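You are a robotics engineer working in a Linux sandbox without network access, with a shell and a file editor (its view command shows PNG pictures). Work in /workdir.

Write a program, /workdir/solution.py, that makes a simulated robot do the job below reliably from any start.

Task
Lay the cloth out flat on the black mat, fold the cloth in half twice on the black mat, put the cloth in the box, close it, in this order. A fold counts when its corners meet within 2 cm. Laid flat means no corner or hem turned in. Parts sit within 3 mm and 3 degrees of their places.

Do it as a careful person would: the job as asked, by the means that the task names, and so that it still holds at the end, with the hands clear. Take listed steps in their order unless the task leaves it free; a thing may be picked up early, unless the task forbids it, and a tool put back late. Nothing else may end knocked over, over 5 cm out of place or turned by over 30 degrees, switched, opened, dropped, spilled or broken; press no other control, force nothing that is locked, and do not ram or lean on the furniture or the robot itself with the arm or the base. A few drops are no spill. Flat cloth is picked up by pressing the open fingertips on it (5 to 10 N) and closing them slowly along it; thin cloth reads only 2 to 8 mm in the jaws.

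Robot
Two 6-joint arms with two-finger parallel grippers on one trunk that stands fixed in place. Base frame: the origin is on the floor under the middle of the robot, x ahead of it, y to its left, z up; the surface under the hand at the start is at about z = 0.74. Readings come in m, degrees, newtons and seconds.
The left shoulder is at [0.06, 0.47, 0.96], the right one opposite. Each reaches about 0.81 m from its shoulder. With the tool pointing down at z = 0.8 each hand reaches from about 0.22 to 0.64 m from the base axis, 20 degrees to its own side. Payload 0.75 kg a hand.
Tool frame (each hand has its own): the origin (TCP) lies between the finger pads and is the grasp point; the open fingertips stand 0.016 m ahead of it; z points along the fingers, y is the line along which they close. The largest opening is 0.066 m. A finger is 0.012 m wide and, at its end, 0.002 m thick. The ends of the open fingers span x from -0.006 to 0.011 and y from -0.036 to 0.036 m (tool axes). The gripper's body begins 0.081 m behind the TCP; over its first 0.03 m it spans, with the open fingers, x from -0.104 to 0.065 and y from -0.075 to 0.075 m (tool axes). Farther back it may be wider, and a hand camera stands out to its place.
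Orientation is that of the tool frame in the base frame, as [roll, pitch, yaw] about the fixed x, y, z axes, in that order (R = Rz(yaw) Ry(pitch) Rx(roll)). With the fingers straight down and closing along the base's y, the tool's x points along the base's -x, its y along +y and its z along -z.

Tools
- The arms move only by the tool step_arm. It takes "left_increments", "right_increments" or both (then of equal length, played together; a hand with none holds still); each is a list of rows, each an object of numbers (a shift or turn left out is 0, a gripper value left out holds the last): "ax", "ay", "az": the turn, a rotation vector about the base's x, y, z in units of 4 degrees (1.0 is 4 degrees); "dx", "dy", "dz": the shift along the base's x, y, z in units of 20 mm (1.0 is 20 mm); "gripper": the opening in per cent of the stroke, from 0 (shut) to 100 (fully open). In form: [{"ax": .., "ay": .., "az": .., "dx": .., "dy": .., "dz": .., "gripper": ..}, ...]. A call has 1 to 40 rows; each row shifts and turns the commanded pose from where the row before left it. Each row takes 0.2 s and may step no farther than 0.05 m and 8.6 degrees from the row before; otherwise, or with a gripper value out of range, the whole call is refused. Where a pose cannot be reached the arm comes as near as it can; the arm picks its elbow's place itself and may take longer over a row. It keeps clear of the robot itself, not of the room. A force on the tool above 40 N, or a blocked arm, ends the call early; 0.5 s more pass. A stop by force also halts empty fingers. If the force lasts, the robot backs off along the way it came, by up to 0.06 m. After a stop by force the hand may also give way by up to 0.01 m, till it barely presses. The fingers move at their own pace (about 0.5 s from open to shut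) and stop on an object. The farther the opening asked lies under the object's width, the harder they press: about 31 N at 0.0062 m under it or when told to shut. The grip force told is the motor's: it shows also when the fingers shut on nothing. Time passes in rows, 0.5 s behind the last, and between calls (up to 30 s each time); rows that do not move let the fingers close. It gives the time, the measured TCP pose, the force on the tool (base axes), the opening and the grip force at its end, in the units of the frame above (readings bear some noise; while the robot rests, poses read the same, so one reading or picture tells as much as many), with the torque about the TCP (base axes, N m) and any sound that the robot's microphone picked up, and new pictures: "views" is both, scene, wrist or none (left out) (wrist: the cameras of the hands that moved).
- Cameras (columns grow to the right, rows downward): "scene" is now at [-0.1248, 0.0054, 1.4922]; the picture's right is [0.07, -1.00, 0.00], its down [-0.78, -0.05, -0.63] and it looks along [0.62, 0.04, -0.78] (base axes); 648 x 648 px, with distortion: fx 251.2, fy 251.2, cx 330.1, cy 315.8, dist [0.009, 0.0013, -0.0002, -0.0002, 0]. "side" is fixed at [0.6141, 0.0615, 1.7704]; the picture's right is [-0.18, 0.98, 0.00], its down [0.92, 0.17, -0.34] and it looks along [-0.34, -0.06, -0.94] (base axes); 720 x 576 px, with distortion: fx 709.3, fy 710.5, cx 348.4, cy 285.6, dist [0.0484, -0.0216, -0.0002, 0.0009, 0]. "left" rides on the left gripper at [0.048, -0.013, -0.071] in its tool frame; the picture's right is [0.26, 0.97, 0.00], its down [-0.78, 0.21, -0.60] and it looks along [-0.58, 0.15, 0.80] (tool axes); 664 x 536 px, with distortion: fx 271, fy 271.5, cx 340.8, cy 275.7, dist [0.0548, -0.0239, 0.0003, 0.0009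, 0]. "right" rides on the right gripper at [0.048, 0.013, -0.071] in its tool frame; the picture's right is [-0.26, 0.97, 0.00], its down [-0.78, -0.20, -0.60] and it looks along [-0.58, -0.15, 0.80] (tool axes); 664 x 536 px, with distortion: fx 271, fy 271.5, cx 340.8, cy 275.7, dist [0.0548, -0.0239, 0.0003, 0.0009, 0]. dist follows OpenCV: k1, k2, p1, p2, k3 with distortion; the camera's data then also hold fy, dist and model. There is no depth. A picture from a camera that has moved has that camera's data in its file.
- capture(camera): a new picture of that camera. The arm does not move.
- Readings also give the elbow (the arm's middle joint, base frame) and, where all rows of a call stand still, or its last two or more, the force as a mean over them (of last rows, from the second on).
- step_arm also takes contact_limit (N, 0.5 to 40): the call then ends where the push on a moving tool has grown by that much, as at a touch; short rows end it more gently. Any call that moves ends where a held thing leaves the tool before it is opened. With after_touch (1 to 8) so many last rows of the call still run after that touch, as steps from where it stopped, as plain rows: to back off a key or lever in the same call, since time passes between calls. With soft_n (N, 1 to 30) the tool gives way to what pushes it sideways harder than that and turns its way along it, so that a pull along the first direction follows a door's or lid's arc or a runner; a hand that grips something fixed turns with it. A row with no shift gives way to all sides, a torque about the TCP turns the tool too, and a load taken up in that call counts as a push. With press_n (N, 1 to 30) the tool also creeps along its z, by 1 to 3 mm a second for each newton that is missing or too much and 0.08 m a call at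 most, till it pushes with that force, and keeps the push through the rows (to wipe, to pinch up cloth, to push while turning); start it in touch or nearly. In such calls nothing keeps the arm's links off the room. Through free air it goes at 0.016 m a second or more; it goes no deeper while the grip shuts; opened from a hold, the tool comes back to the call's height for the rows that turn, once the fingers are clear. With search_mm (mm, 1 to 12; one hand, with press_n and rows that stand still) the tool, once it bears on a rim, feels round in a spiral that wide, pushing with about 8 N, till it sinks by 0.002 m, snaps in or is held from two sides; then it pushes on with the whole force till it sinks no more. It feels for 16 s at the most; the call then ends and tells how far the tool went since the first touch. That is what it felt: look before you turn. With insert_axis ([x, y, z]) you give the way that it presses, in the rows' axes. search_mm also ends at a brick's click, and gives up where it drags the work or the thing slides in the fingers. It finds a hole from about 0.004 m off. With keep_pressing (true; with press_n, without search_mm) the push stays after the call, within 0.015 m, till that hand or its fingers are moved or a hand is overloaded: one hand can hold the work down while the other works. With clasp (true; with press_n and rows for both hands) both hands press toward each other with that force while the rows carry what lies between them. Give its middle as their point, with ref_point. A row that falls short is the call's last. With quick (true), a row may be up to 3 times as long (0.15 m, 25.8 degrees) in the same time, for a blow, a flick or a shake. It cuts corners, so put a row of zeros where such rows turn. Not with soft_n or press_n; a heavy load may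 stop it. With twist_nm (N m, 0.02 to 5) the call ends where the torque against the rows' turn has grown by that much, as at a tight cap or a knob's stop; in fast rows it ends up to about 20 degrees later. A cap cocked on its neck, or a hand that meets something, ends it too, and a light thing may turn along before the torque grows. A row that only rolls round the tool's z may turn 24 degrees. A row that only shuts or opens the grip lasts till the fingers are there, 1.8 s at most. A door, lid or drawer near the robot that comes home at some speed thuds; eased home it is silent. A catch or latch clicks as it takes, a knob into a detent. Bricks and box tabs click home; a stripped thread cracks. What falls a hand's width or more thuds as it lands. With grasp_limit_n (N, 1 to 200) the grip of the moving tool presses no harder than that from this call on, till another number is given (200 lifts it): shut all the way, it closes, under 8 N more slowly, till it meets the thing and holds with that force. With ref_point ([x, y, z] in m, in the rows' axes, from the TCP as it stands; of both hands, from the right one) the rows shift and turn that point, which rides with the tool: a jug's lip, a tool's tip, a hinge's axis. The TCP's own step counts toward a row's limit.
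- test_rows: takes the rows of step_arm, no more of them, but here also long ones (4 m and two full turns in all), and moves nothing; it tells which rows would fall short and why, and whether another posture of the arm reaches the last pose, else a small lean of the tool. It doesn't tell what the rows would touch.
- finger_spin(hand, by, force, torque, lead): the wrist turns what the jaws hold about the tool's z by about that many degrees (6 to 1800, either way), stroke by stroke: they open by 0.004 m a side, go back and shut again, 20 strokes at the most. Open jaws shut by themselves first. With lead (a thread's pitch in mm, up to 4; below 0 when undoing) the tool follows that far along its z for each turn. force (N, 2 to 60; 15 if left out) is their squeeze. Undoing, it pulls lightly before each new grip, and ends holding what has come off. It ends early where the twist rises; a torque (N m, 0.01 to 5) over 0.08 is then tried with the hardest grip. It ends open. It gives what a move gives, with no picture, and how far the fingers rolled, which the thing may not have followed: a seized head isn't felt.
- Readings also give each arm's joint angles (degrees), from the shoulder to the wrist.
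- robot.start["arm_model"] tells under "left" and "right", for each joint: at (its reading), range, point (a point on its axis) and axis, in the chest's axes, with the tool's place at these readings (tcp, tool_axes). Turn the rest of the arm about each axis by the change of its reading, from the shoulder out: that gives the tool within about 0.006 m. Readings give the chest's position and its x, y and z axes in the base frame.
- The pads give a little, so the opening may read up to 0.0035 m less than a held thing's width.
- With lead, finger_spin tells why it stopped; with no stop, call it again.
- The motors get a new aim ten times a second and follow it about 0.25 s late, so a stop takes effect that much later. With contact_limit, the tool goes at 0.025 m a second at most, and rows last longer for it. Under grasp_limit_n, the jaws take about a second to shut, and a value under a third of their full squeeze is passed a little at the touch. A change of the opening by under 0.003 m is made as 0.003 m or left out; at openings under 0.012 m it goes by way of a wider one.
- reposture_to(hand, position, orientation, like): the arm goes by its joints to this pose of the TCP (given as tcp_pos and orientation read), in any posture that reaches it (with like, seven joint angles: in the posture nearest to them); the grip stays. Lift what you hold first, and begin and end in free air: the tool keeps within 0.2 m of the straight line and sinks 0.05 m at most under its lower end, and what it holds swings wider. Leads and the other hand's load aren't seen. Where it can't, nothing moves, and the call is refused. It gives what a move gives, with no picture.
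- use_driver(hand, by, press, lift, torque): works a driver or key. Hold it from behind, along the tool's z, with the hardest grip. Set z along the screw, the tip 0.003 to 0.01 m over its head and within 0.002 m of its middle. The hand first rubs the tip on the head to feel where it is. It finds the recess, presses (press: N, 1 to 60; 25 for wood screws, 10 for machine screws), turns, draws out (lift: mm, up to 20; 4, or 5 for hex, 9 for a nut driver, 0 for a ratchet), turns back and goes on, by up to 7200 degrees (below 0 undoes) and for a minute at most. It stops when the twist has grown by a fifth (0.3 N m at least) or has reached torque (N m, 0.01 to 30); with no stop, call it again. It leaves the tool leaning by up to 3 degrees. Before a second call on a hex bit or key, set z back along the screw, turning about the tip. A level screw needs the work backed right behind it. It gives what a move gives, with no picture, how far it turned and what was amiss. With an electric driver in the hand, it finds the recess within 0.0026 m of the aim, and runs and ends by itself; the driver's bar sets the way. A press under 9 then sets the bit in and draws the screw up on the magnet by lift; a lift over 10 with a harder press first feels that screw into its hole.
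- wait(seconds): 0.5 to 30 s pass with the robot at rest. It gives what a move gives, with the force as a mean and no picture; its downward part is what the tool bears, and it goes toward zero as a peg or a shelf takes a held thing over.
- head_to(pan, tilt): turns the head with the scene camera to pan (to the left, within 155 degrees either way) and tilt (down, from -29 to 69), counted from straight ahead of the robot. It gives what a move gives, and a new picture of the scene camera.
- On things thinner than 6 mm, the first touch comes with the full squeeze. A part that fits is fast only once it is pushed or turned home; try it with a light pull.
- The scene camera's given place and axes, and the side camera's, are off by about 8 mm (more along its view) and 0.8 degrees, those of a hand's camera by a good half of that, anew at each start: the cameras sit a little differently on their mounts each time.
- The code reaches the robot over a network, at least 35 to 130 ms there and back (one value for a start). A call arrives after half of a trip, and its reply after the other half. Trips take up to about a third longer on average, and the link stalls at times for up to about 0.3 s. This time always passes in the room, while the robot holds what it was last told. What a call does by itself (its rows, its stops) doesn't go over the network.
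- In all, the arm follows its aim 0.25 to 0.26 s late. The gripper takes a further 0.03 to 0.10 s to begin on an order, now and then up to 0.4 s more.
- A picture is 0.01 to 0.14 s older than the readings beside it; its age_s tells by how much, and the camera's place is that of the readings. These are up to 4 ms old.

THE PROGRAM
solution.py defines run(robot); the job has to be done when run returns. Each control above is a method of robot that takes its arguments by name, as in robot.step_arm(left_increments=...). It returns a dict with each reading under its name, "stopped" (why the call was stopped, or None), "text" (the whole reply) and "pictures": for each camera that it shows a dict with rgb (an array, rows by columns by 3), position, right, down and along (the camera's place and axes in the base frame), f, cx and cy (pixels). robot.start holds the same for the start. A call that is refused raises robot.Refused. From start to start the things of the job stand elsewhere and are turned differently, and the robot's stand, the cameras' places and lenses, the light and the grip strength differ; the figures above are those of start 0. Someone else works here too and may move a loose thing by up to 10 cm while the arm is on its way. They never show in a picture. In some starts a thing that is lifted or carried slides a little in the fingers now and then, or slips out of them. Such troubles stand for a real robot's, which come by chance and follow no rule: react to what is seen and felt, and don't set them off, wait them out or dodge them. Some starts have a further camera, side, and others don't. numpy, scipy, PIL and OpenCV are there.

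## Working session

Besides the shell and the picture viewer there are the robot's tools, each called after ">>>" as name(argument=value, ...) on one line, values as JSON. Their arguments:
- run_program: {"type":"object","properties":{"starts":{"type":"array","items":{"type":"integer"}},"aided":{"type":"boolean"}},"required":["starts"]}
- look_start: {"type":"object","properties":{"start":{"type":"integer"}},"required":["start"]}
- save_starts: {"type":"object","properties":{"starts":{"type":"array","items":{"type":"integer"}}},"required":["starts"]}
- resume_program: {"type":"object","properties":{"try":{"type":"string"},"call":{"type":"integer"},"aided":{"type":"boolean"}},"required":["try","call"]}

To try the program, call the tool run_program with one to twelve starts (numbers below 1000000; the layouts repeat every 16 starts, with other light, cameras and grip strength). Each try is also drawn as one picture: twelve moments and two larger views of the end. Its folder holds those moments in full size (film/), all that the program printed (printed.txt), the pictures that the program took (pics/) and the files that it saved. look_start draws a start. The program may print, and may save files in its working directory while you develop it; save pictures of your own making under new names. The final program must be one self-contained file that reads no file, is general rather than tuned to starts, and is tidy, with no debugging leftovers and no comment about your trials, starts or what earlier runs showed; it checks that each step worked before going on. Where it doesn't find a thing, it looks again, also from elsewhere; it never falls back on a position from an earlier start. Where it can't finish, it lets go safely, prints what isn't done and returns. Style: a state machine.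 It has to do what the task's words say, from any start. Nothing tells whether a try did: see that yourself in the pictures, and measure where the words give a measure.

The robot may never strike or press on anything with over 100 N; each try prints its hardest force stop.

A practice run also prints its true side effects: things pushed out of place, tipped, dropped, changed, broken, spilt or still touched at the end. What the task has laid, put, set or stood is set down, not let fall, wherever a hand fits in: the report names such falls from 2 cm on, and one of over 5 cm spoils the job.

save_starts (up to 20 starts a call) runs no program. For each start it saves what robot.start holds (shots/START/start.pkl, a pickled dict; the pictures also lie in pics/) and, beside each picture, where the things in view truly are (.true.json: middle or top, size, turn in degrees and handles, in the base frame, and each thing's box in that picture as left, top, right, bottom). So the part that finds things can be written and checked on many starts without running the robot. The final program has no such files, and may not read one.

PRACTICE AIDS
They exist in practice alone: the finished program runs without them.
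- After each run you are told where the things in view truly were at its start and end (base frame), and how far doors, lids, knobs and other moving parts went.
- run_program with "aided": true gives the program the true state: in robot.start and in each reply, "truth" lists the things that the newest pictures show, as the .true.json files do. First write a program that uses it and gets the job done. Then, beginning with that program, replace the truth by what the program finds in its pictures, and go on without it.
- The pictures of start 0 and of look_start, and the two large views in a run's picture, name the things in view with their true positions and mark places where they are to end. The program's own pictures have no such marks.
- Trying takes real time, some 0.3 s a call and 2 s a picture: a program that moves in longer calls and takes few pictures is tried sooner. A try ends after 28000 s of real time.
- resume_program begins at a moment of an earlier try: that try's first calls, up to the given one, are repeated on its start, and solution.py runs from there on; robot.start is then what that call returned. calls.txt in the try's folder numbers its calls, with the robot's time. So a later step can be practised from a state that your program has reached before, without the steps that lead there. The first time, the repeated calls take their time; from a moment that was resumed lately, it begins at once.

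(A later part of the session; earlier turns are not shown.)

```bash
cd /workdir && cat src/f_hands.py src/g_spread.py
```

```text
# ---------------------------------------------------------------- handling cloth

class Hands:
    """Pinches, carries, stretches and lays cloth."""
    PRESS = 11.0              # newtons on the mat during a pinch
    TILT = 2.5                # degrees by which the finger that irons is raised over the one that holds
    WIDE = STROKE - 0.002
    HELD = 0.0009             # least opening with cloth in the jaws

    def __init__(self, rig, room):
        self.rig, self.room, self.arms = rig, room, rig.arms

    def pose(self, side):
        return self.arms[side].p.copy(), self.arms[side].R.copy()

    def tip(self, side):
        return tip_of(self.pose(side))

    def holds(self, side):
        return self.HELD < self.arms[side].opening < 0.02

    def span(self):
        return norm(self.tip("left") - self.tip("right"))

    def touch_down(self, poses, force=PRESS):
        """Sets the fingertips on what lies under them, in steps that all lead downwards, and presses."""
        for height in (0.017, 0.009):
            if any(self.arms[side].p[2] > pose[0][2] + height - 0.004 for side, pose in poses.items()):
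                self.rig.go({side: raised(pose, height) for side, pose in poses.items()}, step=0.012)
        falling = dict(poses)
        for height in (0.001, -0.003, -0.007, -0.011):
            self.rig.go({side: raised(pose, height) for side, pose in falling.items()}, step=0.005, contact=True)
            falling = {side: pose for side, pose in falling.items() if self.arms[side].p[2] < pose[0][2] + height + 0.0025}
            if not falling:
                break
        self.press(poses, force)

    def press(self, sides, force=PRESS):
        """Presses the fingertips down where they are."""
        for _ in range(4):
            heights = {side: self.arms[side].p[2] for side in sides}
            for side in sides:
                self.arms[side].goal = self.arms[side].q.copy()
            self.rig.play({side: [(self.arms[side].goal, None, force)] * 2 for side in sides}, contact=True)
            if max(heights[side] - self.arms[side].p[2] for side in sides) < 0.0012:
                break

    def rub(self, paths, force=PRESS):
        """Follows paths of (pose, opening) pressed on the mat; what the hands lag is added to their aim."""
        extra = {side: UP * (self.arms[side].p[2] - path[0][0][0][2]) for side, path in paths.items()}
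        length = len(next(iter(paths.values())))
        for first in range(1, length + 4, 4):
            parts = {side: path[first:first + 4] or path[-1:] * 2 for side, path in paths.items()}
            rows = {side: [(self.arms[side].joints_for(p + extra[side], R), opening, force) for (p, R), opening in part]
                    for side, part in parts.items()}
            for _ in range(4):
                if self.rig.play(rows, contact=True):
                    break
                rows = {side: part[-1:] * 2 for side, part in rows.items()}
            for side, part in parts.items():
                lag = extra[side][:2] + (part[-1][0][0] - self.arms[side].p)[:2]
                extra[side][:2] = lag * min(1.0, 0.02 / max(norm(lag), 1e-9))

    def approach(self, grips):
        """Brings the open fingers over their places; hands close together come in from outside."""
        poses = {grip.side: grip.pose for grip in grips}
        outward = {side: np.zeros(2) for side in poses}
        if len(grips) == 2 and norm(grips[0].pose[0] - grips[1].pose[0]) < 0.27:
            outward = {side: unit(pose[0] - self.arms[side].shoulder)[:2] * -0.05 for side, pose in poses.items()}
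        high = self.room.bend({side: raised(moved(pose, outward[side]), 0.12) for side, pose in poses.items()}, poses)
        self.rig.swing(high, {grip.side: grip.opening for grip in grips}, rest=0)
        self.rig.go({side: raised(pose, 0.05) for side, pose in poses.items()})

    def shut(self, sides, force=PRESS):
        """Shuts the fingers slowly, pressed down with this force, and goes on where cloth that shifts in the jaws has stopped the robot."""
        for _ in range(3):
            steps = {side: self.arms[side].opening * np.array([0.8, 0.55, 0.3, 0.0]) for side in sides}
            if self.rig.play({side: [(self.arms[side].goal, opening * (opening > 0.012), force) for opening in steps[side]]
                              for side in sides}, contact=True):
                break

    def gather(self, grips, lift):
        """From over their places, shuts the fingers on the cloth and lifts it."""
        poses = {grip.side: grip.pose for grip in grips}
        self.touch_down(poses)
        log('  LANDED', {k: ((self.arms[k].p - p[0]) * 1000).round(1) for k, p in poses.items()})  #dev
        self.shut(poses)
        self.keep_going({side: [raised(pose, lift)] for side, pose in poses.items()}, step=0.01)
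        log('  PINCH', {g.side: (self.arms[g.side].opening, round(lean_of(g.pose))) for g in grips})  #dev

    def pinch(self, grips, lift=0.014, tries=1):
        """Takes the cloth with these grips; a hand that misses tries again, resting more on one finger. True if every hand holds."""
        for attempt, roll in enumerate((0.0, 1.5, -3.0)[:tries]):
            if attempt:
                grips = [grip.rolled(roll) for grip in grips]
                self.rig.swing({grip.side: raised(grip.pose, 0.028) for grip in grips}, {grip.side: grip.opening for grip in grips}, rest=3)
            self.gather(grips, lift)
            grips = [grip for grip in grips if not self.holds(grip.side)]
            if not grips:
                return True
        return False

    def drag(self, poses, shifts, force, openings=(None, None)):
        """Draws the pressed fingertips along."""
        count = max(4, math.ceil(max(map(norm, shifts.values())) / 0.006))
        self.rub({side: [(moved(poses[side], shift * t), openings[0] and openings[0] + (openings[1] - openings[0]) * t)
                         for t in np.linspace(0, 1, count + 1)] for side, shift in shifts.items()}, force)

    def shove(self, shifts, force):
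        """Draws the pressed fingertips along until they have truly gone this far."""
        starts = {side: self.pose(side) for side in shifts}
        aims = {side: np.zeros(2) for side in shifts}
        for _ in range(20):
            lacks = {side: shift - (self.arms[side].p - starts[side][0])[:2] for side, shift in shifts.items()}
            lacks = {side: lack for side, lack in lacks.items() if lack @ unit(shifts[side]) > 0.0012}
            if not lacks:
                break
            for side, lack in lacks.items():
                aims[side] = aims[side] + lack * min(1.0, 0.007 / norm(lack))
            self.rig.play({side: [(self.arms[side].joints_for(*moved(starts[side], aims[side])), None, force)] for side in lacks}, contact=True)

    def iron(self, corners, tug=0.0):
        """Flattens corners = {side: (point, outward)}: one finger holds the cloth down there while the other slides out over the tip."""
        options = [self.room.grips(side, point + out * self.WIDE / 2, heading(out), self.WIDE, leeway=15) for side, (point, out) in corners.items()]
        both = len(options) == 2 and self.room.together(*options, 0.075)
        for grips in [both] if both else [found[:1] for found in options if found]:
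            outs = {grip.side: direction(grip.closing) * np.sign(direction(grip.closing) @ corners[grip.side][1]) for grip in grips}
            shifts = {side: out * (self.WIDE - 0.012) / 2 for side, out in outs.items()}
            poses = {grip.side: with_tip(tip_of(moved(grip.pose, -shifts[grip.side])),
                                         turn(at_height(across(outs[grip.side]), 0.0) * -self.TILT) @ grip.pose[1]) for grip in grips}
            self.rig.park([side for side in SIDES if side not in poses])
            self.approach([Grip(side, pose, None, 0.012, 0.0) for side, pose in poses.items()])
            self.touch_down(poses, 9.0)
            goals = {side: self.arms[side].p[:2] + shifts[side] + outs[side] * tug for side in poses}
            self.drag(poses, shifts, 9.0, (0.012, self.WIDE))
            lacks = {side: (goals[side] - self.arms[side].p[:2]) @ outs[side] for side in poses}
            log('  IRON', {g.side: (round(g.closing), round(lean_of(g.pose)), round(1000 * lacks[g.side], 1)) for g in grips})  #dev
            self.shove({side: outs[side] * lack for side, lack in lacks.items() if lack > 0.001}, 9.0)
            self.lift_off(list(poses))

    def remaining(self, routes):
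        """What is left of these routes from where the hands are."""
        offs = np.sum([[norm(p - self.arms[side].p) + 0.003 * norm(turn_vector(R @ self.arms[side].R.T)) for p, R in route]
                       for side, route in routes.items()], axis=0)
        return {side: route[min(int(offs.argmin()) + 1, len(route) - 1):] for side, route in routes.items()}

    def keep_going(self, routes, **options):
        """Follows the routes, and takes them up again where a stop was only cloth shifting."""
        for _ in range(5):
            if self.rig.follow(routes, **options) or not self.rig.slipped():
                break
            routes = self.remaining(routes)

    def plan(self, ways, step=0.022, without=(), start=None):
        """Poses along ways = {side: [(fingertips, heading of the closing line, tilt if any)]}, leaned as little as may be."""
        last = start or {side: self.arms[side].pose_at(self.arms[side].goal) for side in ways}
        before, routes = dict(last), {side: [] for side in ways}
        for leg in zip(*ways.values()):
            after = {side: with_tip(np.asarray(tip, float), turn(sum(tilt, np.zeros(3))) @ hand_axes(closing)) for side, (tip, closing, *tilt) in zip(ways, leg)}
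            moves = {side: (tip_of(after[side]) - tip_of(before[side]), turn_vector(after[side][1] @ before[side][1].T)) for side in ways}
            count = math.ceil(max(max(norm(d) / step, norm(w) / 6.0, 1.0) for d, w in moves.values()))
            for t in np.arange(1, count + 1) / count:
                last = self.room.bend({side: with_tip(tip_of(before[side]) + d * t, turn(w * t) @ before[side][1])
                                       for side, (d, w) in moves.items()}, last, without)
                for side in ways:
                    routes[side].append(last[side])
            before = after
        return routes

    def carry(self, ways, step=0.022, without=(), **options):
        """Goes along these ways; where the robot finds its arms too close, they lean farther apart for the rest."""
        routes, usual = self.plan(ways, step, without), self.room.gap
        try:
            while True:
                try:
                    return self.keep_going(routes, step=0.04, twist=7.5, **options)
                except Trouble:
                    if "other arm" not in self.rig.stopped or self.room.gap > usual + 0.025:
                        raise
                self.room.gap += 0.01
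                routes = self.plan({side: [(tip_of(pose), heading(pose[1][:, 1])) for pose in route]
                                    for side, route in self.remaining(routes).items()}, step, without)
        finally:
            self.room.gap = usual

    def closing(self, side):
        return heading(self.arms[side].R[:, 1])

    def stretch(self, limit):
        """Moves the hands apart until the cloth holds them back; returns their distance."""
        poses = {side: self.arms[side].pose_at(self.arms[side].goal) for side in SIDES}
        along = unit(poses["left"][0] - poses["right"][0])
        lags, pulled = [], 0.0
        while self.span() < limit and pulled < 0.3 and all(map(self.holds, SIDES)):
            pulled += 0.016
            self.rig.go({side: (p + along * SIGN[side] * pulled / 2, R) for side, (p, R) in poses.items()}, contact=True)
            lags.append(pulled - self.span())
            if self.rig.stopped or lags[-1] - min(lags) > 0.008:
                break
        return self.span()

    def set_down(self, sides):
        """Lowers the hands until what they hold rests on something."""
        drop = min(self.tip(side)[2] for side in sides) - TABLE - 0.012
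        poses = {side: self.pose(side) for side in sides}
        if drop > 0.0:
            low = self.room.bend({side: raised(pose, -drop) for side, pose in poses.items()}, poses, without=("box", "lid"))
            for _ in range(2):
                if self.rig.go(low, step=0.01, contact=True, contact_limit=22):
                    break

    def open(self, sides, opening):
        self.rig.play({side: [(self.arms[side].goal, opening * t, 0.0) for t in (0.3, 0.6, 1, 1)] for side in sides})

    def let_go(self, sides, opening=0.04):
        self.open(sides, opening)
        self.lift_off(sides)

    def lift_off(self, sides):
        poses = {side: self.pose(side) for side in sides}
        high = self.room.above(poses)
        self.keep_going({side: [raised(pose, 0.03), high[side]] for side, pose in poses.items()}, step=0.02, rest=0)

# ---------------------------------------------------------------- spreading

class Spreader:
    """Takes the cloth by two corners, lets it hang between the hands and lays it down trailing."""
    LANE = -0.005                 # y of the laid cloth's middle
    NEAR, FAR = 0.275, 0.56       # x of the hands at the end of a lay towards or away from the robot
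    DEEP, SHALLOW = (0.018, 0.050), (0.008, 0.042)      # a bite: how far in from the tip, and how wide
    INNER = (0.050, 0.040)        # both fingers rest on the cloth and take its top layer alone

    def __init__(self, rig, room, eyes, hands):
        self.rig, self.room, self.eyes, self.hands = rig, room, eyes, hands
        self.held = []            # where the corners that were held last have been laid
        self.missed = False
        self.chance = np.random.default_rng(0)

    def corner_grips(self, side, tip, bite):
        """One finger comes down beyond the tip and draws the cloth against the other."""
        return self.room.grips(side, tip.point - tip.outward * bite[0], heading(tip.outward), bite[1], leeway=30)

    def choose(self, outline):
        """The tips to take, by hand, and the grips for them; corners that hung free are the safest."""
        tips = outline.tips()[:8]
        wide = outline.area > 0.6 * CLOTH ** 2
        doubts = [tip.doubt + self.chance.normal(0.0, 0.2) + (2.0 if wide else 3.5) * any(norm(tip.point - p) < 0.07 for p in self.held) for tip in tips]
        bite = self.SHALLOW if wide and not self.missed else self.DEEP
        layered = outline.doubled() and not self.missed
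        grips = [{side: self.corner_grips(side, tip, self.INNER if layered and tip.angle > 70.0 else bite) for side in SIDES} for tip in tips]
        log('  DOUBLED', layered, [round(tip.angle) for tip in tips])  #dev
        pairs = []
        for a, left in enumerate(tips):
            for b, right in enumerate(tips):
                gap = norm(left.point - right.point)
                if gap > 0.08 and (left.point - right.point)[1] > -0.3 * gap:
                    short = 50 * max(0.0, 0.29 - gap) if wide else 10 * max(0.0, 0.24 - gap)
                    pairs.append((doubts[a] + doubts[b] + 60 * max(0.0, gap - 0.33) + short, a, b))
        pairs.sort()
        for cost, a, b in pairs:
            both = self.room.together(grips[a]["left"], grips[b]["right"], 0.04)
            if both and cost < pairs[0][0] + 4.0:
                return {"left": tips[a], "right": tips[b]}, both
        single = [(doubt + options[side][0].cost / 30 - 8.0 * SIGN[side] * (tip.point - outline.middle)[1], k, side)
                  for k, (tip, doubt, options) in enumerate(zip(tips, doubts, grips)) for side in SIDES if options[side]]
        if not single:
            raise Trouble("the cloth is out of reach")
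        _, k, side = min(single)
        return {side: tips[k]}, grips[k][side][:1]

    def step(self, outline):
        """One go at opening the cloth further."""
        tips, grips = self.choose(outline)
        JOB.chosen(tips, grips)  #dev
        if len(grips) == 1:
            self.rig.park([OTHER[grips[0].side]])
        self.hands.approach(grips)
        self.missed = not self.hands.pinch(grips, lift=0.02)
        if self.missed:
            self.hands.let_go(list(tips))
        elif len(grips) == 1:
            self.draw_out(grips[0].side)
        else:
            line = tips["left"].point - tips["right"].point
            self.lay(tips, 1.0 if (outline.middle - tips["left"].point) @ across(line) > 0 else -1.0)

    def draw_out(self, side):
        """Draws one held corner to the near side of its own hand."""
        hands = self.hands
        end = np.array([0.30, self.LANE + 0.16 * SIGN[side]])
        height = max(0.86, hands.tip(side)[2])
        way = (at_height(hands.tip(side), height), at_height(end, height - 0.06), at_height(end, 0.755))
        hands.carry({side: [(point, hands.closing(side)) for point in way]})
        hands.let_go([side])
        self.held = []

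    def lay(self, tips, way):
        """Lays the cloth with the hands going away from the robot (way 1) or towards it (way -1)."""
        hands = self.hands
        outward = {side: direction(SIGN[side] * (90.0 - 45.0 * way)) for side in SIDES}
        first = {side: hands.closing(side) for side in SIDES}
        twist = {side: wrap(heading(outward[side]) - heading(tips[side].outward)) for side in SIDES}
        closing = {side: first[side] + twist[side] for side in SIDES}
        span = max(min(hands.span(), 0.17), hands.span() - 0.03)
        start, end = 0.42 - 0.05 * way, self.FAR if way > 0 else self.NEAR
        line, middle = hands.tip("left") - hands.tip("right"), (hands.tip("left") + hands.tip("right")) / 2
        ways = {side: [(at_height(hands.tip(side), 0.84), first[side])] for side in SIDES}
        for t in np.linspace(0.25, 1.0, 4):
            point = at_height(middle[:2] + t * (np.array([start, self.LANE]) - middle[:2]), 0.84 + 0.23 * t)
            half = direction(heading(line) + t * wrap(90.0 - heading(line))) * span / 2
            for side in SIDES:
                ways[side].append((point + at_height(half, 0.0) * SIGN[side], first[side] + twist[side] * t))
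        hands.carry(ways)
        span = hands.stretch(0.40)
        JOB.hung(span)  #dev
        span = min(span - 0.010, 0.38)
        way_down = ((0.32, 1.07), (0.29, 1.0), (0.13, 0.83), (0.04, 0.775), (0.0, 0.752))
        hands.carry({side: [((end - way * back, self.LANE + SIGN[side] * span / 2, z), closing[side]) for back, z in way_down] for side in SIDES})
        self.held = [hands.tip(side)[:2] for side in SIDES]
        hands.let_go(SIDES)

    def smooth(self, square, corners):
        """Irons these corners of the cloth that lies open, two on a diagonal at a time."""
        for diagonal in ((0, 2), (3, 1)):
            self.hands.iron({side: (square.corners[k] - square.outward[k] * np.clip(2 * square.blunt[k] + 0.018, 0.058, 0.09), square.outward[k])
                             for side, k in zip(SIDES, diagonal) if k in corners}, tug=0.002)

    def turn_over(self, outline, square):
        """Lays the open cloth on its other face, so that a tip that was tucked under it comes to lie on top."""
        hands = self.hands
        way, corners = min((1.0, (0, 1)), (-1.0, (3, 2)), key=lambda choice: square.blunt[list(choice[1])].max() - 0.002 * choice[0])
        tips = {side: Tip(outline.nearest(square.corners[k]), square.outward[k], 90.0, 0.0) for side, k in zip(SIDES, corners)}
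        grips = self.room.together(*[self.corner_grips(side, tips[side], self.DEEP if self.missed else self.SHALLOW) for side in SIDES], 0.04)
        if not grips:
            return self.step(outline)
        JOB.chosen(tips, grips); log('  FLIP', way)  #dev
        hands.approach(grips)
        self.missed = not hands.pinch(grips, lift=0.02, tries=3)
        if self.missed:
            return hands.let_go(SIDES)
        first, span = {side: hands.closing(side) for side in SIDES}, hands.span() - 0.02
        twist = {side: wrap(SIGN[side] * (90.0 - 45.0 * way) + 180.0 - heading(tips[side].outward)) for side in SIDES}
        hands.carry({side: [(at_height(hands.tip(side), 0.84), first[side]),
                            ((0.42 - 0.06 * way, self.LANE + SIGN[side] * span / 2, 1.08), first[side] + twist[side] / 2)] for side in SIDES})
        span = min(hands.stretch(0.40) - 0.010, 0.38)
        JOB.hung(span)  #dev
        end = 0.585 if way > 0 else self.NEAR
        way_down = ((0.355, 1.075, 0.5), (0.345, 1.045, 0.5), (0.255, 1.005, 0.6), (0.11, 0.83, 1.0), (0.04, 0.775, 1.0), (0.0, 0.752, 1.0))
        hands.carry({side: [((end - way * back, self.LANE + SIGN[side] * span / 2, z), first[side] + twist[side] * share)
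                            for back, z, share in way_down] for side in SIDES})
        self.held = [hands.tip(side)[:2] for side in SIDES]
        hands.let_go(SIDES)
```

```bash
cd /workdir && cat src/a_head.py src/d_room.py; cat dev/y2.py dev/y3.py
```

```text
"""Spread a crumpled cloth, fold it twice, put it in its box and close the box."""
import math

import cv2
import numpy as np
from scipy import ndimage
from scipy.optimize import least_squares
from scipy.spatial import ConvexHull
from scipy.spatial.transform import Rotation

SIDES = ("left", "right")
SIGN = {"left": 1.0, "right": -1.0}
OTHER = {"left": "right", "right": "left"}
NEAREST_HAND = {"box": "left", "lid": "right"}
UP = np.array([0.0, 0.0, 1.0])

TABLE = 0.740                 # height of the mat
TIP = 0.016                   # fingertips ahead of the TCP
STROKE = 0.066                # largest opening of the jaws
BOX_HALF, BOX_HEIGHT = 0.108, 0.060
LID_PLATE = (0.010, 0.014)    # lower and upper face of the lid's plate over its foot
LID_HEIGHT = 0.039            # top of its handle
SEAT = BOX_HEIGHT - LID_PLATE[0]      # the foot of the lid over the mat when the box is closed
CLOTH = 0.315                 # side of the cloth


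class Trouble(Exception):
    """A step cannot be carried out."""


# ---------------------------------------------------------------- geometry

def rot_x(deg):
    c, s = math.cos(math.radians(deg)), math.sin(math.radians(deg))
    return np.array([[1, 0, 0], [0, c, -s], [0, s, c]])


def rot_y(deg):
    c, s = math.cos(math.radians(deg)), math.sin(math.radians(deg))
    return np.array([[c, 0, s], [0, 1, 0], [-s, 0, c]])


def rot_z(deg):
    c, s = math.cos(math.radians(deg)), math.sin(math.radians(deg))
    return np.array([[c, -s, 0], [s, c, 0], [0, 0, 1]])


def turn(vector):
    """Matrix of a rotation vector in degrees."""
    return cv2.Rodrigues(np.radians(np.asarray(vector, float)))[0]


def turn_vector(matrix):
    return Rotation.from_matrix(matrix).as_rotvec(degrees=True)


def norm(v):
    return float(np.linalg.norm(v))


def unit(v):
    return np.asarray(v, float) / max(norm(v), 1e-9)


def heading(v):
    return math.degrees(math.atan2(v[1], v[0]))


def direction(deg):
    return np.array([math.cos(math.radians(deg)), math.sin(math.radians(deg))])


def across(v):
    return np.array([-v[1], v[0]])


def wrap(deg, period=360.0):
    return (deg + period / 2) % period - period / 2


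def at_height(xy, z):
    return np.array([xy[0], xy[1], z], float)


def hand_axes(closing, lean=0.0):
    """Fingers down, closing along the heading `closing`, leaned about that line."""
    return rot_z(closing - 90.0) @ rot_y(180.0 - lean)


def square(place, half):
    """The four corners of a square at place = (x, y, yaw)."""
    u = direction(place[2]) * half
    return np.array([place[:2] + a * u + b * across(u) for a, b in ((1, 1), (-1, 1), (-1, -1), (1, -1))])


# ---------------------------------------------------------------- room for the hands

def hand_outline():
    """Points on the gripper's rail, motor, camera and wrist, in the tool frame."""
    parts = (((-0.030, 0.028), np.linspace(-0.076, 0.076, 9), (-0.066, -0.105)),
             (np.linspace(-0.108, -0.03, 5), (-0.026, 0.026), (-0.092, -0.14)),
             ((0.035, 0.064), (-0.026, 0.0, 0.026), (-0.060,)),
             ((-0.035, 0.035), (-0.035, 0.035), (-0.16, -0.22)))
    return np.array([(x, y, z) for xs, ys, zs in parts for x in xs for y in ys for z in zs])


class Room:
    """What stands round the cloth, and hand poses that keep clear of it."""
    HAND = hand_outline()
    FIXTURES = (((-0.33, 0.0, 0.0), (0.5, 2.0), 0.835),      # the robot's own stand
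                ((1.32, 0.0, 0.0), (0.5, 2.0), 2.0),         # the wall behind the table
                ((0.5, 1.10, 0.0), (2.0, 0.5), 2.0),         # the wall at its left
                ((0.85, 0.55, 0.0), (0.21, 0.22), 0.89))     # what is stored in their corner

    def __init__(self, rig):
        self.rig = rig
        self.places = {}
        self.gap = 0.034          # kept between the arms

    def obstacles(self, without=()):
        """Blocks (place, half sizes, top), without "box", "lid" or the box's "inside"."""
        solids = list(self.FIXTURES)
        if "box" in self.places and "inside" in without:
            box = self.places["box"]
            solids += [(np.r_[box[:2] + direction(yaw) * (BOX_HALF + 0.006), yaw], (0.01, BOX_HALF), TABLE + BOX_HEIGHT) for yaw in box[2] + 90.0 * np.arange(4)]
        elif "box" in self.places and "box" not in without:
            solids.append((self.places["box"], (BOX_HALF, BOX_HALF), TABLE + BOX_HEIGHT))
        if "lid" in self.places and "lid" not in without:
            solids.append((self.places["lid"], (BOX_HALF, BOX_HALF), TABLE + LID_PLATE[1]))
            solids.append((self.places["lid"], (0.03, 0.009), TABLE + LID_HEIGHT))
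        return solids

    def gaps(self, points, without=()):
        """Distance of each point from the nearest obstacle; below zero inside it."""
        gaps = []
        for place, half, top in self.obstacles(without):
            u = direction(place[2])
            d = points[:, :2] - np.asarray(place[:2])
            out = np.c_[np.abs(d @ u) - half[0], np.abs(d @ across(u)) - half[1], points[:, 2] - top]
            gaps.append(np.linalg.norm(np.maximum(out, 0), axis=1) + np.minimum(out.max(1), 0))
        return np.min(gaps, axis=0)

    def floor_gaps(self, points, without=()):
        """The same for points (x, y) on the mat."""
        points = np.asarray(points, float).reshape(-1, 2)
        return self.gaps(np.c_[points, np.full(len(points), TABLE - 1.0)], without)

    def clearance(self, p, R, opening=0.0, without=()):
        body = p + self.HAND @ R.T
        fingers = p + np.vstack([finger_points(opening, 1), finger_points(opening, -1)]) @ R.T
        return min(self.gaps(np.vstack([body, fingers]), without).min(), body[:, 2].min() - TABLE)

    def grips(self, side, point, closing, opening, leeway=0, height=TABLE, without=()):
        """Ways to set both fingertips down round this point, the easiest first.

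        They close along the heading `closing`, give or take `leeway` degrees.
        """
        arm, found = self.rig.arms[side], []
        ahead = self.natural(side, point, None)
        for off in range(-leeway, leeway + 1, 15):
            for flip in (0.0, 180.0):
                line = ahead + wrap(closing + off + flip - ahead)
                for lean in range(-42, 43, 6):
                    tip = at_height(point, height + 0.007 * abs(math.sin(math.radians(lean))))
                    pose = with_tip(tip, hand_axes(line, lean))
                    if min(arm.margin(*raised(pose, rise)) for rise in (0.0, 0.06)) > 2.5 and self.clearance(*pose, opening, without) > 0.006:
                        found.append(Grip(side, pose, line, opening, abs(lean) + 0.6 * abs(off) + abs(line - ahead) / 15))
        return sorted(found, key=lambda grip: grip.cost)

    def together(self, lefts, rights, gap):
        """The easiest two of these grips that leave room for each other, or None."""
        if not (lefts and rights):
            return None
        lefts, rights = lefts[:40], rights[:40]
        spaces = self.rig.spaces([grip.pose for grip in lefts], [grip.pose for grip in rights])
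        costs = np.where(spaces > gap, np.hypot.outer([grip.cost for grip in lefts], [grip.cost for grip in rights]), np.inf)
        a, b = np.unravel_index(costs.argmin(), costs.shape)
        return [lefts[a], rights[b]] if np.isfinite(costs[a, b]) else None

    def strain(self, poses, rolls, without=()):
        """By how many degrees and millimetres these poses come too near to each limit."""
        arms, broken = self.rig.arms, []
        for side, pose in poses.items():
            broken += arms[side].strain(*pose, rolls[side]) + [1000 * (0.009 - self.clearance(*pose, without=without))]
        left, right = ([poses.get(side, (arms[side].p, arms[side].R))] for side in SIDES)
        return np.maximum(broken + [1000 * (self.gap - self.rig.spaces(left, right)[0, 0])], 0.0)

    def bend(self, wanted, last, without=()):
        """Poses with the fingertips where they are wanted, turned no more than reach and room demand."""
        def poses(x):
            return {side: with_tip(tip_of(wanted[side]), turn(w) @ last[side][1]) for side, w in zip(wanted, x.reshape(-1, 3))}

        def errors(x):
            trial = poses(x)
            turns = [turn_vector(trial[side][1] @ wanted[side][1].T) for side in wanted]
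            return np.r_[np.ravel(turns), 0.7 * x, 20.0 * self.strain(trial, rolls, without)]

        rolls = {side: self.rig.arms[side].joints_for(*last[side])[5] for side in wanted}
        x = np.ravel([turn_vector(wanted[side][1] @ last[side][1].T) for side in wanted])
        if np.abs(x).max() > 15.0 or self.strain(wanted, rolls, without).any():
            x = least_squares(errors, np.zeros(len(x)), x_scale=10.0, ftol=1e-3, max_nfev=25).x
        if self.strain(poses(x), rolls, without).max() > 3.0:
            raise Trouble("the hands have no room or reach")
        return poses(x)

    def above(self, poses):
        """Free poses a hand's width over these."""
        return self.bend({side: raised(pose, 0.105) for side, pose in poses.items()}, poses)

    def natural(self, side, point, closing):
        """Of the two headings along a closing line, the one that turns the wrist less."""
        ahead = heading(np.asarray(point)[:2] - self.rig.arms[side].shoulder[:2]) + 90.0
        return ahead if closing is None else ahead + wrap(closing - ahead, 180.0)


def lean_of(pose):
    return math.degrees(math.acos(min(1.0, -pose[1][2, 2])))


def raised(pose, height):
    return pose[0] + UP * height, pose[1]


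def moved(pose, shift):
    return pose[0] + at_height(shift, 0.0), pose[1]


def tip_of(pose):
    return pose[0] + pose[1] @ [0.002, 0.0, TIP]


def with_tip(tip, R):
    return tip - R @ [0.002, 0.0, TIP], R


class Grip:
    """Where and how one hand sets its open fingers down."""

    def __init__(self, side, pose, closing, opening, cost):
        self.side, self.pose, self.closing, self.opening, self.cost = side, pose, closing, opening, cost

    def rolled(self, deg):
        """The same grip with one fingertip a little lower than the other."""
        R = turn(unit(np.cross(self.pose[1][:, 1], UP)) * deg) @ self.pose[1]
        return Grip(self.side, with_tip(tip_of(self.pose), R), self.closing, self.opening, self.cost)
import sys
exec(open('/workdir/dev/off.py').read())
ims=[]
for f in sys.argv[1:]:
    d=load(f)
    for v in d['views'][:4]:
        y=yellowness(v); m=mat_colour(v)
        R=cv2.resize(v.rgb[...,::-1],(415,335)); Y=cv2.resize((np.clip(y+0.5,0,1)*255).astype(np.uint8),(415,335))
        c=d['truth']['centre'] if 'centre' in d['truth'] else None
        px=v.project(at_height(np.mean(d['truth']['own_corners'],0),0.745))[0].astype(int)
        print(v.name,'mat',m,'cloth',v.rgb[px[1],px[0]],'rel',balanced(v)[px[1],px[0]])
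        ims.append(np.vstack([R,cv2.cvtColor(Y,cv2.COLOR_GRAY2BGR)]))
grid(ims,4)
import sys
exec(open('/workdir/dev/off.py').read())
seen=set(); rows=[]
for d in sorted(glob.glob('/workdir/runs/*_start*'),reverse=True):
    n=d.split('start')[1]
    fs=sorted(glob.glob(d+'/snap*.pkl'))
    if n in seen or not fs: continue
    try: s=load(fs[0])
    except Exception: continue
    seen.add(n); out=[]
    for name in ('left','right'):
        vs=[v for v in s['views'] if v.name==name]
        if not vs: continue
        v=vs[0]; r=v.rgb.astype(float); m=(np.minimum(r[...,0],r[...,1])-r[...,2]>0.33*r[...,1])&(r[...,1]>0.8*r[...,0])&(r[...,1]>60)&v.free
        m=ndimage.binary_erosion(m,iterations=3)
        if m.sum()<100: continue
        b=balanced(v)[m]; st=0.75*b[:,0]-b[:,2]-0.28; hue=8*(b[:,1]-b[:,2]-0.6*(b[:,0]-b[:,2]))
        rows.append((np.percentile(st,10),np.percentile(hue,10),n,name,np.median(r[m],0),mat_colour(v).round()))
rows.sort(key=lambda r:r[0]); print(len(rows))
for r in rows[:14]+rows[-2:]: print('%.2f %.2f'%r[:2],*r[2:])
print('hue',[('%.2f'%r[1],r[2],r[3]) for r in sorted(rows,key=lambda r:r[1])[:6]])
print('dark',[(r[5],r[2]) for r in sorted(rows,key=lambda r:r[5].sum())[:3]])
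```

```bash
cd /workdir && cp -r src old/src_v13 && grep -n "def balanced" -A14 src/*.py && grep -n "def mat_colour" -A14 src/*.py && grep -n "def sample" -A16 src/*.py && cat dev/off.py
```

```text
src/c_rigid.py:14:def balanced(view):
src/c_rigid.py-15-    """The picture in units of the mat's colour."""
src/c_rigid.py-16-    if not hasattr(view, "relative"):
src/c_rigid.py-17-        view.relative = (view.rgb / np.maximum(mat_colour(view), 8.0)).astype(np.float32)
src/c_rigid.py-18-    return view.relative
src/c_rigid.py-19-
src/c_rigid.py-20-
src/c_rigid.py-21-def sample(view, image, points):
src/c_rigid.py-22-    """Values of the image at these points in space, and which of them are in plain view."""
src/c_rigid.py-23-    pixels = view.project(points)
src/c_rigid.py-24-    height, width = view.free.shape
src/c_rigid.py-25-    seen = ((np.asarray(points).reshape(-1, 3) - view.C) @ view.R[:, 2] > 0.02)
src/c_rigid.py-26-    seen &= (pixels > 1).all(1) & (pixels < [width - 2, height - 2]).all(1)
src/c_rigid.py-27-    pixels = np.where(seen[:, None], pixels, 0.0)
src/c_rigid.py-28-    seen &= view.free[pixels[:, 1].astype(int), pixels[:, 0].astype(int)]
src/c_rigid.py:4:def mat_colour(view):
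src/c_rigid.py-5-    """Median colour of the dark, grey pixels on the table."""
src/c_rigid.py-6-    xs, ys = np.meshgrid(np.linspace(0.26, 0.8, 50), np.linspace(-0.55, 0.55, 90))
src/c_rigid.py-7-    values, seen = sample(view, view.rgb, np.c_[xs.ravel(), ys.ravel(), np.full(xs.size, TABLE)])
src/c_rigid.py-8-    values = values[seen & (values.max(1) - values.min(1) < 0.3 * values.max(1))]
src/c_rigid.py-9-    if len(values) < 20:
src/c_rigid.py-10-        return np.full(3, 70.0)
src/c_rigid.py-11-    return np.median(values[values.sum(1) <= np.percentile(values.sum(1), 45)], axis=0)
src/c_rigid.py-12-
src/c_rigid.py-13-
src/c_rigid.py-14-def balanced(view):
src/c_rigid.py-15-    """The picture in units of the mat's colour."""
src/c_rigid.py-16-    if not hasattr(view, "relative"):
src/c_rigid.py-17-        view.relative = (view.rgb / np.maximum(mat_colour(view), 8.0)).astype(np.float32)
src/c_rigid.py-18-    return view.relative
src/c_rigid.py:21:def sample(view, image, points):
src/c_rigid.py-22-    """Values of the image at these points in space, and which of them are in plain view."""
src/c_rigid.py-23-    pixels = view.project(points)
src/c_rigid.py-24-    height, width = view.free.shape
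src/c_rigid.py-25-    seen = ((np.asarray(points).reshape(-1, 3) - view.C) @ view.R[:, 2] > 0.02)
src/c_rigid.py-26-    seen &= (pixels > 1).all(1) & (pixels < [width - 2, height - 2]).all(1)
src/c_rigid.py-27-    pixels = np.where(seen[:, None], pixels, 0.0)
src/c_rigid.py-28-    seen &= view.free[pixels[:, 1].astype(int), pixels[:, 0].astype(int)]
src/c_rigid.py-29-    planes = [image] if image.ndim == 2 else [image[..., k] for k in range(image.shape[2])]
src/c_rigid.py-30-    values = [ndimage.map_coordinates(plane, pixels.T[::-1], order=1, output=float) for plane in planes]
src/c_rigid.py-31-    return (values[0] if image.ndim == 2 else np.stack(values, 1)), seen
src/c_rigid.py-32-
src/c_rigid.py-33-
src/c_rigid.py-34-def score_image(view, kind):
src/c_rigid.py-35-    """Near 1 on the lid or the box, near 0 on the mat."""
src/c_rigid.py-36-    im = balanced(view)
src/c_rigid.py-37-    if kind == "lid":
import sys,glob,os,pickle,io,builtins
src=''.join(open(f).read() for f in sorted(glob.glob('/workdir/src/[a-y]_*.py')))
exec(src)
np.set_printoptions(precision=4, suppress=True, linewidth=170)
log=print
def mkview(d):
    v=View.__new__(View); v.__dict__.update(d); return v
def load(f):
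    d=pickle.load(open(f,'rb')); d['views']=[mkview(v) for v in d['views']]; return d
def thing(r, n):
    t = [t for t in r.get('truth', []) if t['name'] == n]
    return t[0] if t else None
def state(f):
    st=pickle.load(open(f,'rb')); rig=Rig.__new__(Rig); rig.arms={}; rig.scene_error=st['scene']; rig.stopped=None
    for s,d in st['arms'].items():
        a=Arm.__new__(Arm); a.__dict__.update(d); rig.arms[s]=a
    room=Room(rig); room.places=st['places']; return rig,room
_c=open('/workdir/dev/common.py').read()
exec(_c[_c.index('def topview'):_c.index('SHOTS = []')]); exec(_c[_c.index('def mosaic'):_c.index('class Lab')])
def grid(ims,cols,out='/workdir/view/m.png'):
    ims=list(ims)
    while len(ims)%cols: ims.append(np.zeros_like(ims[0]))
    cv2.imwrite(out,np.vstack([np.hstack(ims[i:i+cols]) for i in range(0,len(ims),cols)]))
```

```bash
cd /workdir && cat src/b_arm.py
```

```text
# ---------------------------------------------------------------- arms

class Arm:
    """Kinematics of one arm, with its calibration and the state of its soft joints.

    Joints (degrees): waist, shoulder, elbow, forearm roll, wrist pitch, wrist roll.
    """
    LOW = np.array([-110.0, -60.0, 20.0, -80.0, 10.0, -165.0])
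    HIGH = np.array([110.0, 77.5, 150.0, 80.0, 118.0, 165.0])
    BAND = np.array([0.15, 0.25, 0.36, 0.10, 0.15, 0.12])       # half the dead band of friction
    LOADED = np.array([0.0, 0.66, 0.0, 0.0, 0.0, 0.0])          # and how it grows with the joint's deflection
    GIVE = np.array([0.8, 0.25, 0.23, 3.0, 0.9, 3.0])           # degrees per N m
    BALLS = np.array([(0.0, y, -0.085, 0.033) for y in (-0.05, -0.025, 0.0, 0.025, 0.05)]
                     + [(x, 0.0, -0.118, 0.033) for x in (-0.08, -0.05)] + [(0.045, 0.0, -0.076, 0.024)]
                     + [(0.0, 0.0, z, 0.036) for z in (-0.13, -0.165, -0.2)]
                     + [(0.0, y, z, r) for y in (-0.024, 0.024) for z, r in ((-0.045, 0.030), (-0.005, 0.021))])

    def __init__(self, side, start):
        model = start["arm_model"][side]
        points = np.array(model["point"])
        self.side = side
        self.shoulder = points[1] + np.array(start["chest position"])
        self.upper = norm(points[3] - points[1])
        self.fore = norm(points[5] - points[3])
        self.hand = norm(model["tcp"] - points[5])
        self.offsets = np.zeros(6)          # true minus read joint angles
        self.shift = np.zeros(3)            # true minus given place of the arm's foot
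        self.slack = np.zeros(6)            # where each joint stands in its dead band, -1 to 1
        self.read(start)
        self.rebase()
        picture = start["pictures"][side]
        p, R = self.forward(self.q)
        self.lens = picture
        self.given_mount = (R.T @ (np.array(picture["position"]) - p), R.T @ camera_axes(picture))
        self.mount = self.given_mount

    def correct(self, errors):
        """Takes joint offsets (degrees), the camera's shift and turn (mm, degrees) and the foot's shift (mm)."""
        position, axes = self.given_mount
        self.offsets = errors[:6]
        self.mount = (position + axes @ errors[6:9] / 1000, axes @ turn(errors[9:12]))
        self.shift = errors[12:15] / 1000

    def frames(self, q):
        a = rot_z(q[0]) @ rot_y(q[1])
        b = a @ rot_y(q[2])
        c = b @ rot_z(q[3])
        R = c @ rot_y(q[4]) @ rot_z(q[5])
        elbow = self.shoulder + a[:, 2] * self.upper
        wrist = elbow + b[:, 2] * self.fore
        axes = np.array([UP, a[:, 1], a[:, 1], b[:, 2], c[:, 1], R[:, 2]])
        points = np.array([self.shoulder, self.shoulder, elbow, wrist, wrist, wrist])
        return wrist + R[:, 2] * self.hand, R, axes, points

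    def forward(self, q):
        return self.frames(q)[:2]

    def inverse(self, p, R):
        w = p - R[:, 2] * self.hand - self.shoulder
        cos = (w @ w - self.upper ** 2 - self.fore ** 2) / (2 * self.upper * self.fore)
        elbow = math.acos(min(1.0, max(-1.0, cos)))
        shoulder = math.atan2(math.hypot(w[0], w[1]), w[2]) - math.atan2(
            self.fore * math.sin(elbow), self.upper + self.fore * math.cos(elbow))
        waist, shoulder, elbow = heading(w), math.degrees(shoulder), math.degrees(elbow)
        W = (rot_z(waist) @ rot_y(shoulder + elbow)).T @ R
        wrist = (math.atan2(W[1, 2], W[0, 2]), math.acos(min(1.0, max(-1.0, W[2, 2]))),
                 math.atan2(W[2, 1], -W[2, 0]))
        return np.r_[waist, shoulder, elbow, np.degrees(wrist)]

    def joints_for(self, p, R):
        """The joint readings at which the tool truly has this pose."""
        return self.inverse(p - self.shift, R) - self.offsets

    def pose_at(self, q):
        """The true pose of the tool at these joint readings."""
        p, R = self.forward(q + self.offsets)
        return p + self.shift, R

    def margin(self, p, R):
        """Degrees left to the nearest joint limit; below zero where the pose is out of reach."""
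        q = self.joints_for(p, R)
        return float(min((q - self.LOW).min(), (self.HIGH - q).min()))

    def strain(self, p, R, roll):
        """By how many degrees, or for the reach millimetres, this pose comes too near to each limit, coming from this wrist roll."""
        q = self.joints_for(p, R)
        q[5] = roll + wrap(q[5] - roll)
        w = p - self.shift - R[:, 2] * self.hand - self.shoulder
        wrist = np.array([w[2], norm(w[:2])])
        elbow = self.upper * direction(min(self.HIGH[1] + self.offsets[1] - 4.0, heading(wrist) - 14.0))
        return [*np.delete(self.LOW + 3.0 - q, 2), *np.delete(q - self.HIGH + 3.0, 1), 1000 * (norm(wrist - elbow) - self.fore)]

    @staticmethod
    def sag(q):
        a, b, c = np.sin(np.radians([q[1], q[1] + q[2], q[1] + q[2] + q[4]]))
        return np.array([0.0, 0.85 * a + 0.95 * b, 0.28 * b, 0.0, 0.2 * c, 0.0])

    def read(self, reply):
        R = Rotation.from_euler("xyz", reply[self.side + "_orientation"], degrees=True).as_matrix()
        self.q = self.inverse(np.array(reply[self.side + "_tcp_pos"]), R)
        self.p, self.R = self.pose_at(self.q)
        self.opening = reply[self.side + "_opening"]
        self.force = np.array(reply.get(self.side + "_mean force", reply[self.side + "_wrist_force"]))

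    def aim_for(self, q, push):
        """The motors' aim that brings the joints to q and presses down there."""
        p, _, axes, points = self.frames(q)
        bend = self.GIVE * np.einsum("ij,ij->i", np.cross(points - p, UP * push), axes) - self.sag(q)
        return q + bend + (self.BAND + self.LOADED * np.abs(bend)) * self.slack

    def rebase(self):
        """The motors' aim follows from where the arm has come to rest."""
        self.goal = self.q.copy()
        self.aim = self.aim_for(self.q, 0.0)

    def rows(self, path):
        """Rows for step_arm along (joints, opening, push) steps, made good for sag and friction."""
        rows = []
        p0, R0 = self.forward(self.aim)
        for q, opening, push in path:
            moving = np.abs(q - self.goal) > 0.04
            self.slack = np.where(moving, np.sign(q - self.goal), self.slack)
            self.goal = np.where(moving, q, self.goal)
            self.aim = self.aim_for(q, push)
            p1, R1 = self.forward(self.aim)
            shift, twist = (p1 - p0) / 0.02, turn_vector(R1 @ R0.T) / 4.0
            shift *= min(1.0, 2.45 / max(norm(shift), 1e-9))
            twist *= min(1.0, 2.1 / max(norm(twist), 1e-9))
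            p0, R0 = p0 + shift * 0.02, turn(twist * 4.0) @ R0
            row = dict(zip(("dx", "dy", "dz", "ax", "ay", "az"), map(float, np.r_[shift, twist].round(6))))
            if opening is not None:
                row["gripper"] = float(np.clip(100.0 * opening / STROKE, 0.0, 100.0))
            rows.append(row)
        self.aim = self.inverse(p0, R0)
        return rows

    def balls(self, pose):
        """Balls (x, y, z, radius) that hold the hand and the forearm."""
        joints = self.frames(self.inverse(*pose))[3]
        forearm = np.c_[np.linspace(joints[2], joints[3], 7), np.full(7, 0.042)]
        return np.vstack([np.c_[pose[0] + self.BALLS[:, :3] @ pose[1].T, self.BALLS[:, 3]], forearm])

    def camera_pose(self, q):
        p, R = self.pose_at(q)
        return p + R @ self.mount[0], R @ self.mount[1]


# ---------------------------------------------------------------- cameras

def camera_axes(picture):
    u, _, v = np.linalg.svd(np.array([picture["right"], picture["down"], picture["along"]], float).T)
    return u @ v


class View:
    """A picture with the pose of its camera."""

    def __init__(self, name, picture, q=None, opening=None):
        self.name, self.q, self.opening = name, q, opening
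        self.rgb = np.asarray(picture["rgb"])
        self.given_pose = np.array(picture["position"], float), camera_axes(picture)
        self.C, self.R = self.given_pose
        self.f = picture["f"]
        self.K = np.array([[self.f, 0, picture["cx"]], [0, picture.get("fy", self.f), picture["cy"]], [0, 0, 1.0]])
        self.dist = np.array(picture.get("dist", np.zeros(5)), float)
        self.free = np.ones(self.rgb.shape[:2], bool)       # pixels that no finger covers

    def project(self, points):
        c = (np.asarray(points, float).reshape(-1, 3) - self.C) @ self.R
        x = c[:, :2] / np.maximum(c[:, 2:], 1e-3)
        r2 = np.minimum((x * x).sum(1, keepdims=True), 2.6)
        k1, k2, p1, p2, k3 = self.dist
        xy = x[:, :1] * x[:, 1:]
        tangential = np.hstack([2 * p1 * xy + p2 * (r2 + 2 * x[:, :1] ** 2), 2 * p2 * xy + p1 * (r2 + 2 * x[:, 1:] ** 2)])
        x = x * (1 + r2 * (k1 + r2 * (k2 + r2 * k3))) + np.where(r2 < 2.6, tangential, 0.0)
        return x * [self.K[0, 0], self.K[1, 1]] + self.K[:2, 2]

    def normalised(self, pixels):
        return cv2.undistortPoints(np.asarray(pixels, float).reshape(-1, 1, 2), self.K, self.dist).reshape(-1, 2)

    def rays(self, pixels):
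        x = self.normalised(pixels)
        return np.c_[x, np.ones(len(x))] @ self.R.T

    def on_plane(self, pixels, z):
        d = self.rays(pixels)
        return self.C + d * (z - self.C[2]) / np.minimum(d[:, 2:], -1e-3)

    def region(self, points):
        """Mask of the convex hull of these points in space."""
        mask = np.zeros(self.rgb.shape[:2], np.uint8)
        hull = cv2.convexHull(np.clip(self.project(points), -4000, 4000).astype(np.int32))
        return cv2.fillConvexPoly(mask, hull, 1) > 0


def finger_points(opening, side):
    """Points in the tool frame whose hull holds one finger (side is 1 or -1)."""
    levels = ((0.017, -0.005, 0.008, 0.004), (-0.032, -0.015, 0.018, 0.037), (-0.06, -0.025, 0.014, 0.038))
    return np.array([[x, side * (opening / 2 + y), z] for z, x0, x1, wide in levels
                     for x in (x0, x1) for y in (-0.003, wide)])


# ---------------------------------------------------------------- the robot

class Rig:
    """Moves the arms in true base coordinates and takes calibrated pictures."""

    def __init__(self, robot):
        self.robot = robot
        self.arms = {side: Arm(side, robot.start) for side in SIDES}
        self.scene_error = np.zeros(6)
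        self.reply = robot.start
        self.stopped = ""

    def take(self, reply):
        self.reply = reply
        for arm in self.arms.values():
            arm.read(reply)

    def spaces(self, lefts, rights):
        """Distance between the two arms for every pair of these poses."""
        a = np.array([self.arms["left"].balls(pose) for pose in lefts])[:, None, :, None]
        b = np.array([self.arms["right"].balls(pose) for pose in rights])[None, :, None, :]
        return (np.linalg.norm(a[..., :3] - b[..., :3], axis=-1) - a[..., 3] - b[..., 3]).min((2, 3))

    def space_along(self, paths):
        """The least distance between the arms on these paths."""
        length = len(next(iter(paths.values())))
        poses = [[arm.pose_at(paths[side][k][0] if side in paths else arm.q) for k in range(length)] for side, arm in self.arms.items()]
        return min(self.spaces([left], [right])[0, 0] for left, right in zip(*poses))

    def play(self, paths, contact=False, **options):
        """Runs equally long paths of (joints, opening, push); False if the robot stopped early."""
        if self.space_along(paths) < min(0.0, self.space_along({"left": [(self.arms["left"].q,)]}) - 0.002):
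            raise Trouble("the arms would meet")
        for first in range(0, len(next(iter(paths.values()))), 40):
            rows = {side + "_increments": self.arms[side].rows(path[first:first + 40]) for side, path in paths.items()}
            self.take(self.robot.step_arm(**rows, **options))
            short = [str(text) for key, text in self.reply.items() if "out of reach" in key]
            self.stopped = self.reply["stopped"] or " ".join(short)
            trace_call(self, rows)  #dev
            if self.stopped:
                log('   STOP t=%.0f' % self.reply['time'], self.stopped[:150])  #dev
                break
        for side in SIDES if self.stopped else () if contact else paths:
            self.arms[side].rebase()
        if short and not contact:
            raise Trouble("an arm fell short of its way")
        return not self.stopped

    def slipped(self):
        """Whether the last move was stopped only because something moved in the jaws."""
        return "left the tool" in self.stopped

    def follow(self, routes, opening=None, step=0.025, twist=6.0, rest=1, **options):
        """Straight lines through the poses (p, R) of each hand's route, the hands in step."""
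        starts = {side: self.arms[side].pose_at(self.arms[side].goal) for side in routes}
        paths = {side: [] for side in routes}
        for leg in range(len(next(iter(routes.values())))):
            moves = {side: (route[leg][0] - starts[side][0], turn_vector(route[leg][1] @ starts[side][1].T))
                     for side, route in routes.items()}
            count = max(1, math.ceil(max(max(norm(d) / step, norm(w) / twist) for d, w in moves.values())))
            for side, (d, w) in moves.items():
                p, R = starts[side]
                paths[side] += [(self.arms[side].joints_for(p + d * t, turn(w * t) @ R), opening, 0.0)
                                for t in np.arange(1, count + 1) / count]
                starts[side] = routes[side][leg]
        return self.play({side: path + path[-1:] * rest for side, path in paths.items()}, **options)

    def go(self, poses, **options):
        return self.follow({side: [pose] for side, pose in poses.items()}, **options)

    def settle(self, poses, within=0.0012, tries=3, **options):
        """Goes to these poses and corrects what is left."""
        for _ in range(tries):
            if not self.go(poses, **options):
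                return False
            if all(norm(self.arms[side].p - p) < within for side, (p, _) in poses.items()):
                break
        return True

    def swing_paths(self, poses, opening, rest):
        goals = {side: self.arms[side].joints_for(*pose) for side, pose in poses.items()}
        count = 1
        for side, q in goals.items():
            arm = self.arms[side]
            way = [arm.forward(arm.goal + (q - arm.goal) * t) for t in np.linspace(0, 1, 9)]
            for (p0, R0), (p1, R1) in zip(way, way[1:]):
                count = max(count, math.ceil(8 * max(norm(p1 - p0) / 0.04, norm(turn_vector(R1 @ R0.T)) / 7.8)))
        steps = np.r_[np.arange(1, count + 1) / count, np.ones(rest)]
        openings = opening if isinstance(opening, dict) else dict.fromkeys(goals, opening)
        return {side: [(self.arms[side].goal + (q - self.arms[side].goal) * t, openings[side], 0.0) for t in steps] for side, q in goals.items()}

    def swing(self, poses, opening=None, rest=1):
        """Moves through free air by the joints; two arms that would come close go one after the other."""
        turns = [poses] + [{side: pose} for side, pose in poses.items() if len(poses) > 1]
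        paths = [self.swing_paths(part, opening, rest) for part in turns]
        spaces = [min(0.02, self.space_along(path)) for path in paths]
        first = int(np.argmax(spaces))
        self.play(paths[first])
        others = {side: pose for side, pose in poses.items() if side not in turns[first]}
        if others:
            self.play(self.swing_paths(others, opening, rest))

    def parked(self, side):
        arm = self.arms[side]
        return arm.shoulder + [0.25, -0.05 * SIGN[side], 0.06], hand_axes(90.0 - 11.0 * SIGN[side])

    def park(self, sides=SIDES, opening=None):
        """Takes these hands out of the way and out of the head's view."""
        away = {side: self.parked(side) for side in sides if norm(self.arms[side].p - self.parked(side)[0]) > 0.03}
        if away:
            self.swing(away, opening)

    def unlock(self, side):
        """Parks an arm that is stuck at a limit, in whatever way the robot finds."""
        p, R = self.parked(side)
        self.take(self.robot.reposture_to(hand=side, position=p.tolist(), orientation=Rotation.from_matrix(R).as_euler("xyz", degrees=True).tolist()))
        self.arms[side].rebase()

    def look(self, name):
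        picture = self.robot.capture(camera=name)["pictures"][name]
        arm = self.arms.get(name)
        return self.place_view(View(name, picture, arm.q.copy(), arm.opening) if arm else View(name, picture))

    def pose_of(self, view):
        if view.name in self.arms:
            return self.arms[view.name].camera_pose(view.q)
        return view.given_pose[0] + self.scene_error[:3] / 1000, turn(self.scene_error[3:]) @ view.given_pose[1]

    def place_view(self, view):
        """Gives the view its calibrated pose and masks the fingers in it."""
        view.C, view.R = self.pose_of(view)
        if view.name in self.arms:
            arm = self.arms[view.name]
            p, R = arm.pose_at(view.q)
            covered = np.zeros_like(view.free)
            for finger in (1, -1):
                covered |= view.region(p + finger_points(view.opening, finger) @ R.T)
            view.free = ~ndimage.binary_dilation(np.maximum.accumulate(covered, axis=0), iterations=5)
        return view

    def viewpoint(self, side, target, distance, lean, roll, row=115):
        """Tool pose from which the hand's camera sees the target above the fingers."""
        arm = self.arms[side]
        ray = arm.mount[1] @ unit([0.0, (row - arm.lens["cy"]) / arm.lens["f"], 1.0])
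        p = np.asarray(target, float)
        for _ in range(4):
            R = rot_z(heading(p - arm.shoulder)) @ rot_y(180.0 - lean) @ rot_z(roll)
            p = target - R @ (ray * distance + arm.mount[0])
        return p, R
```

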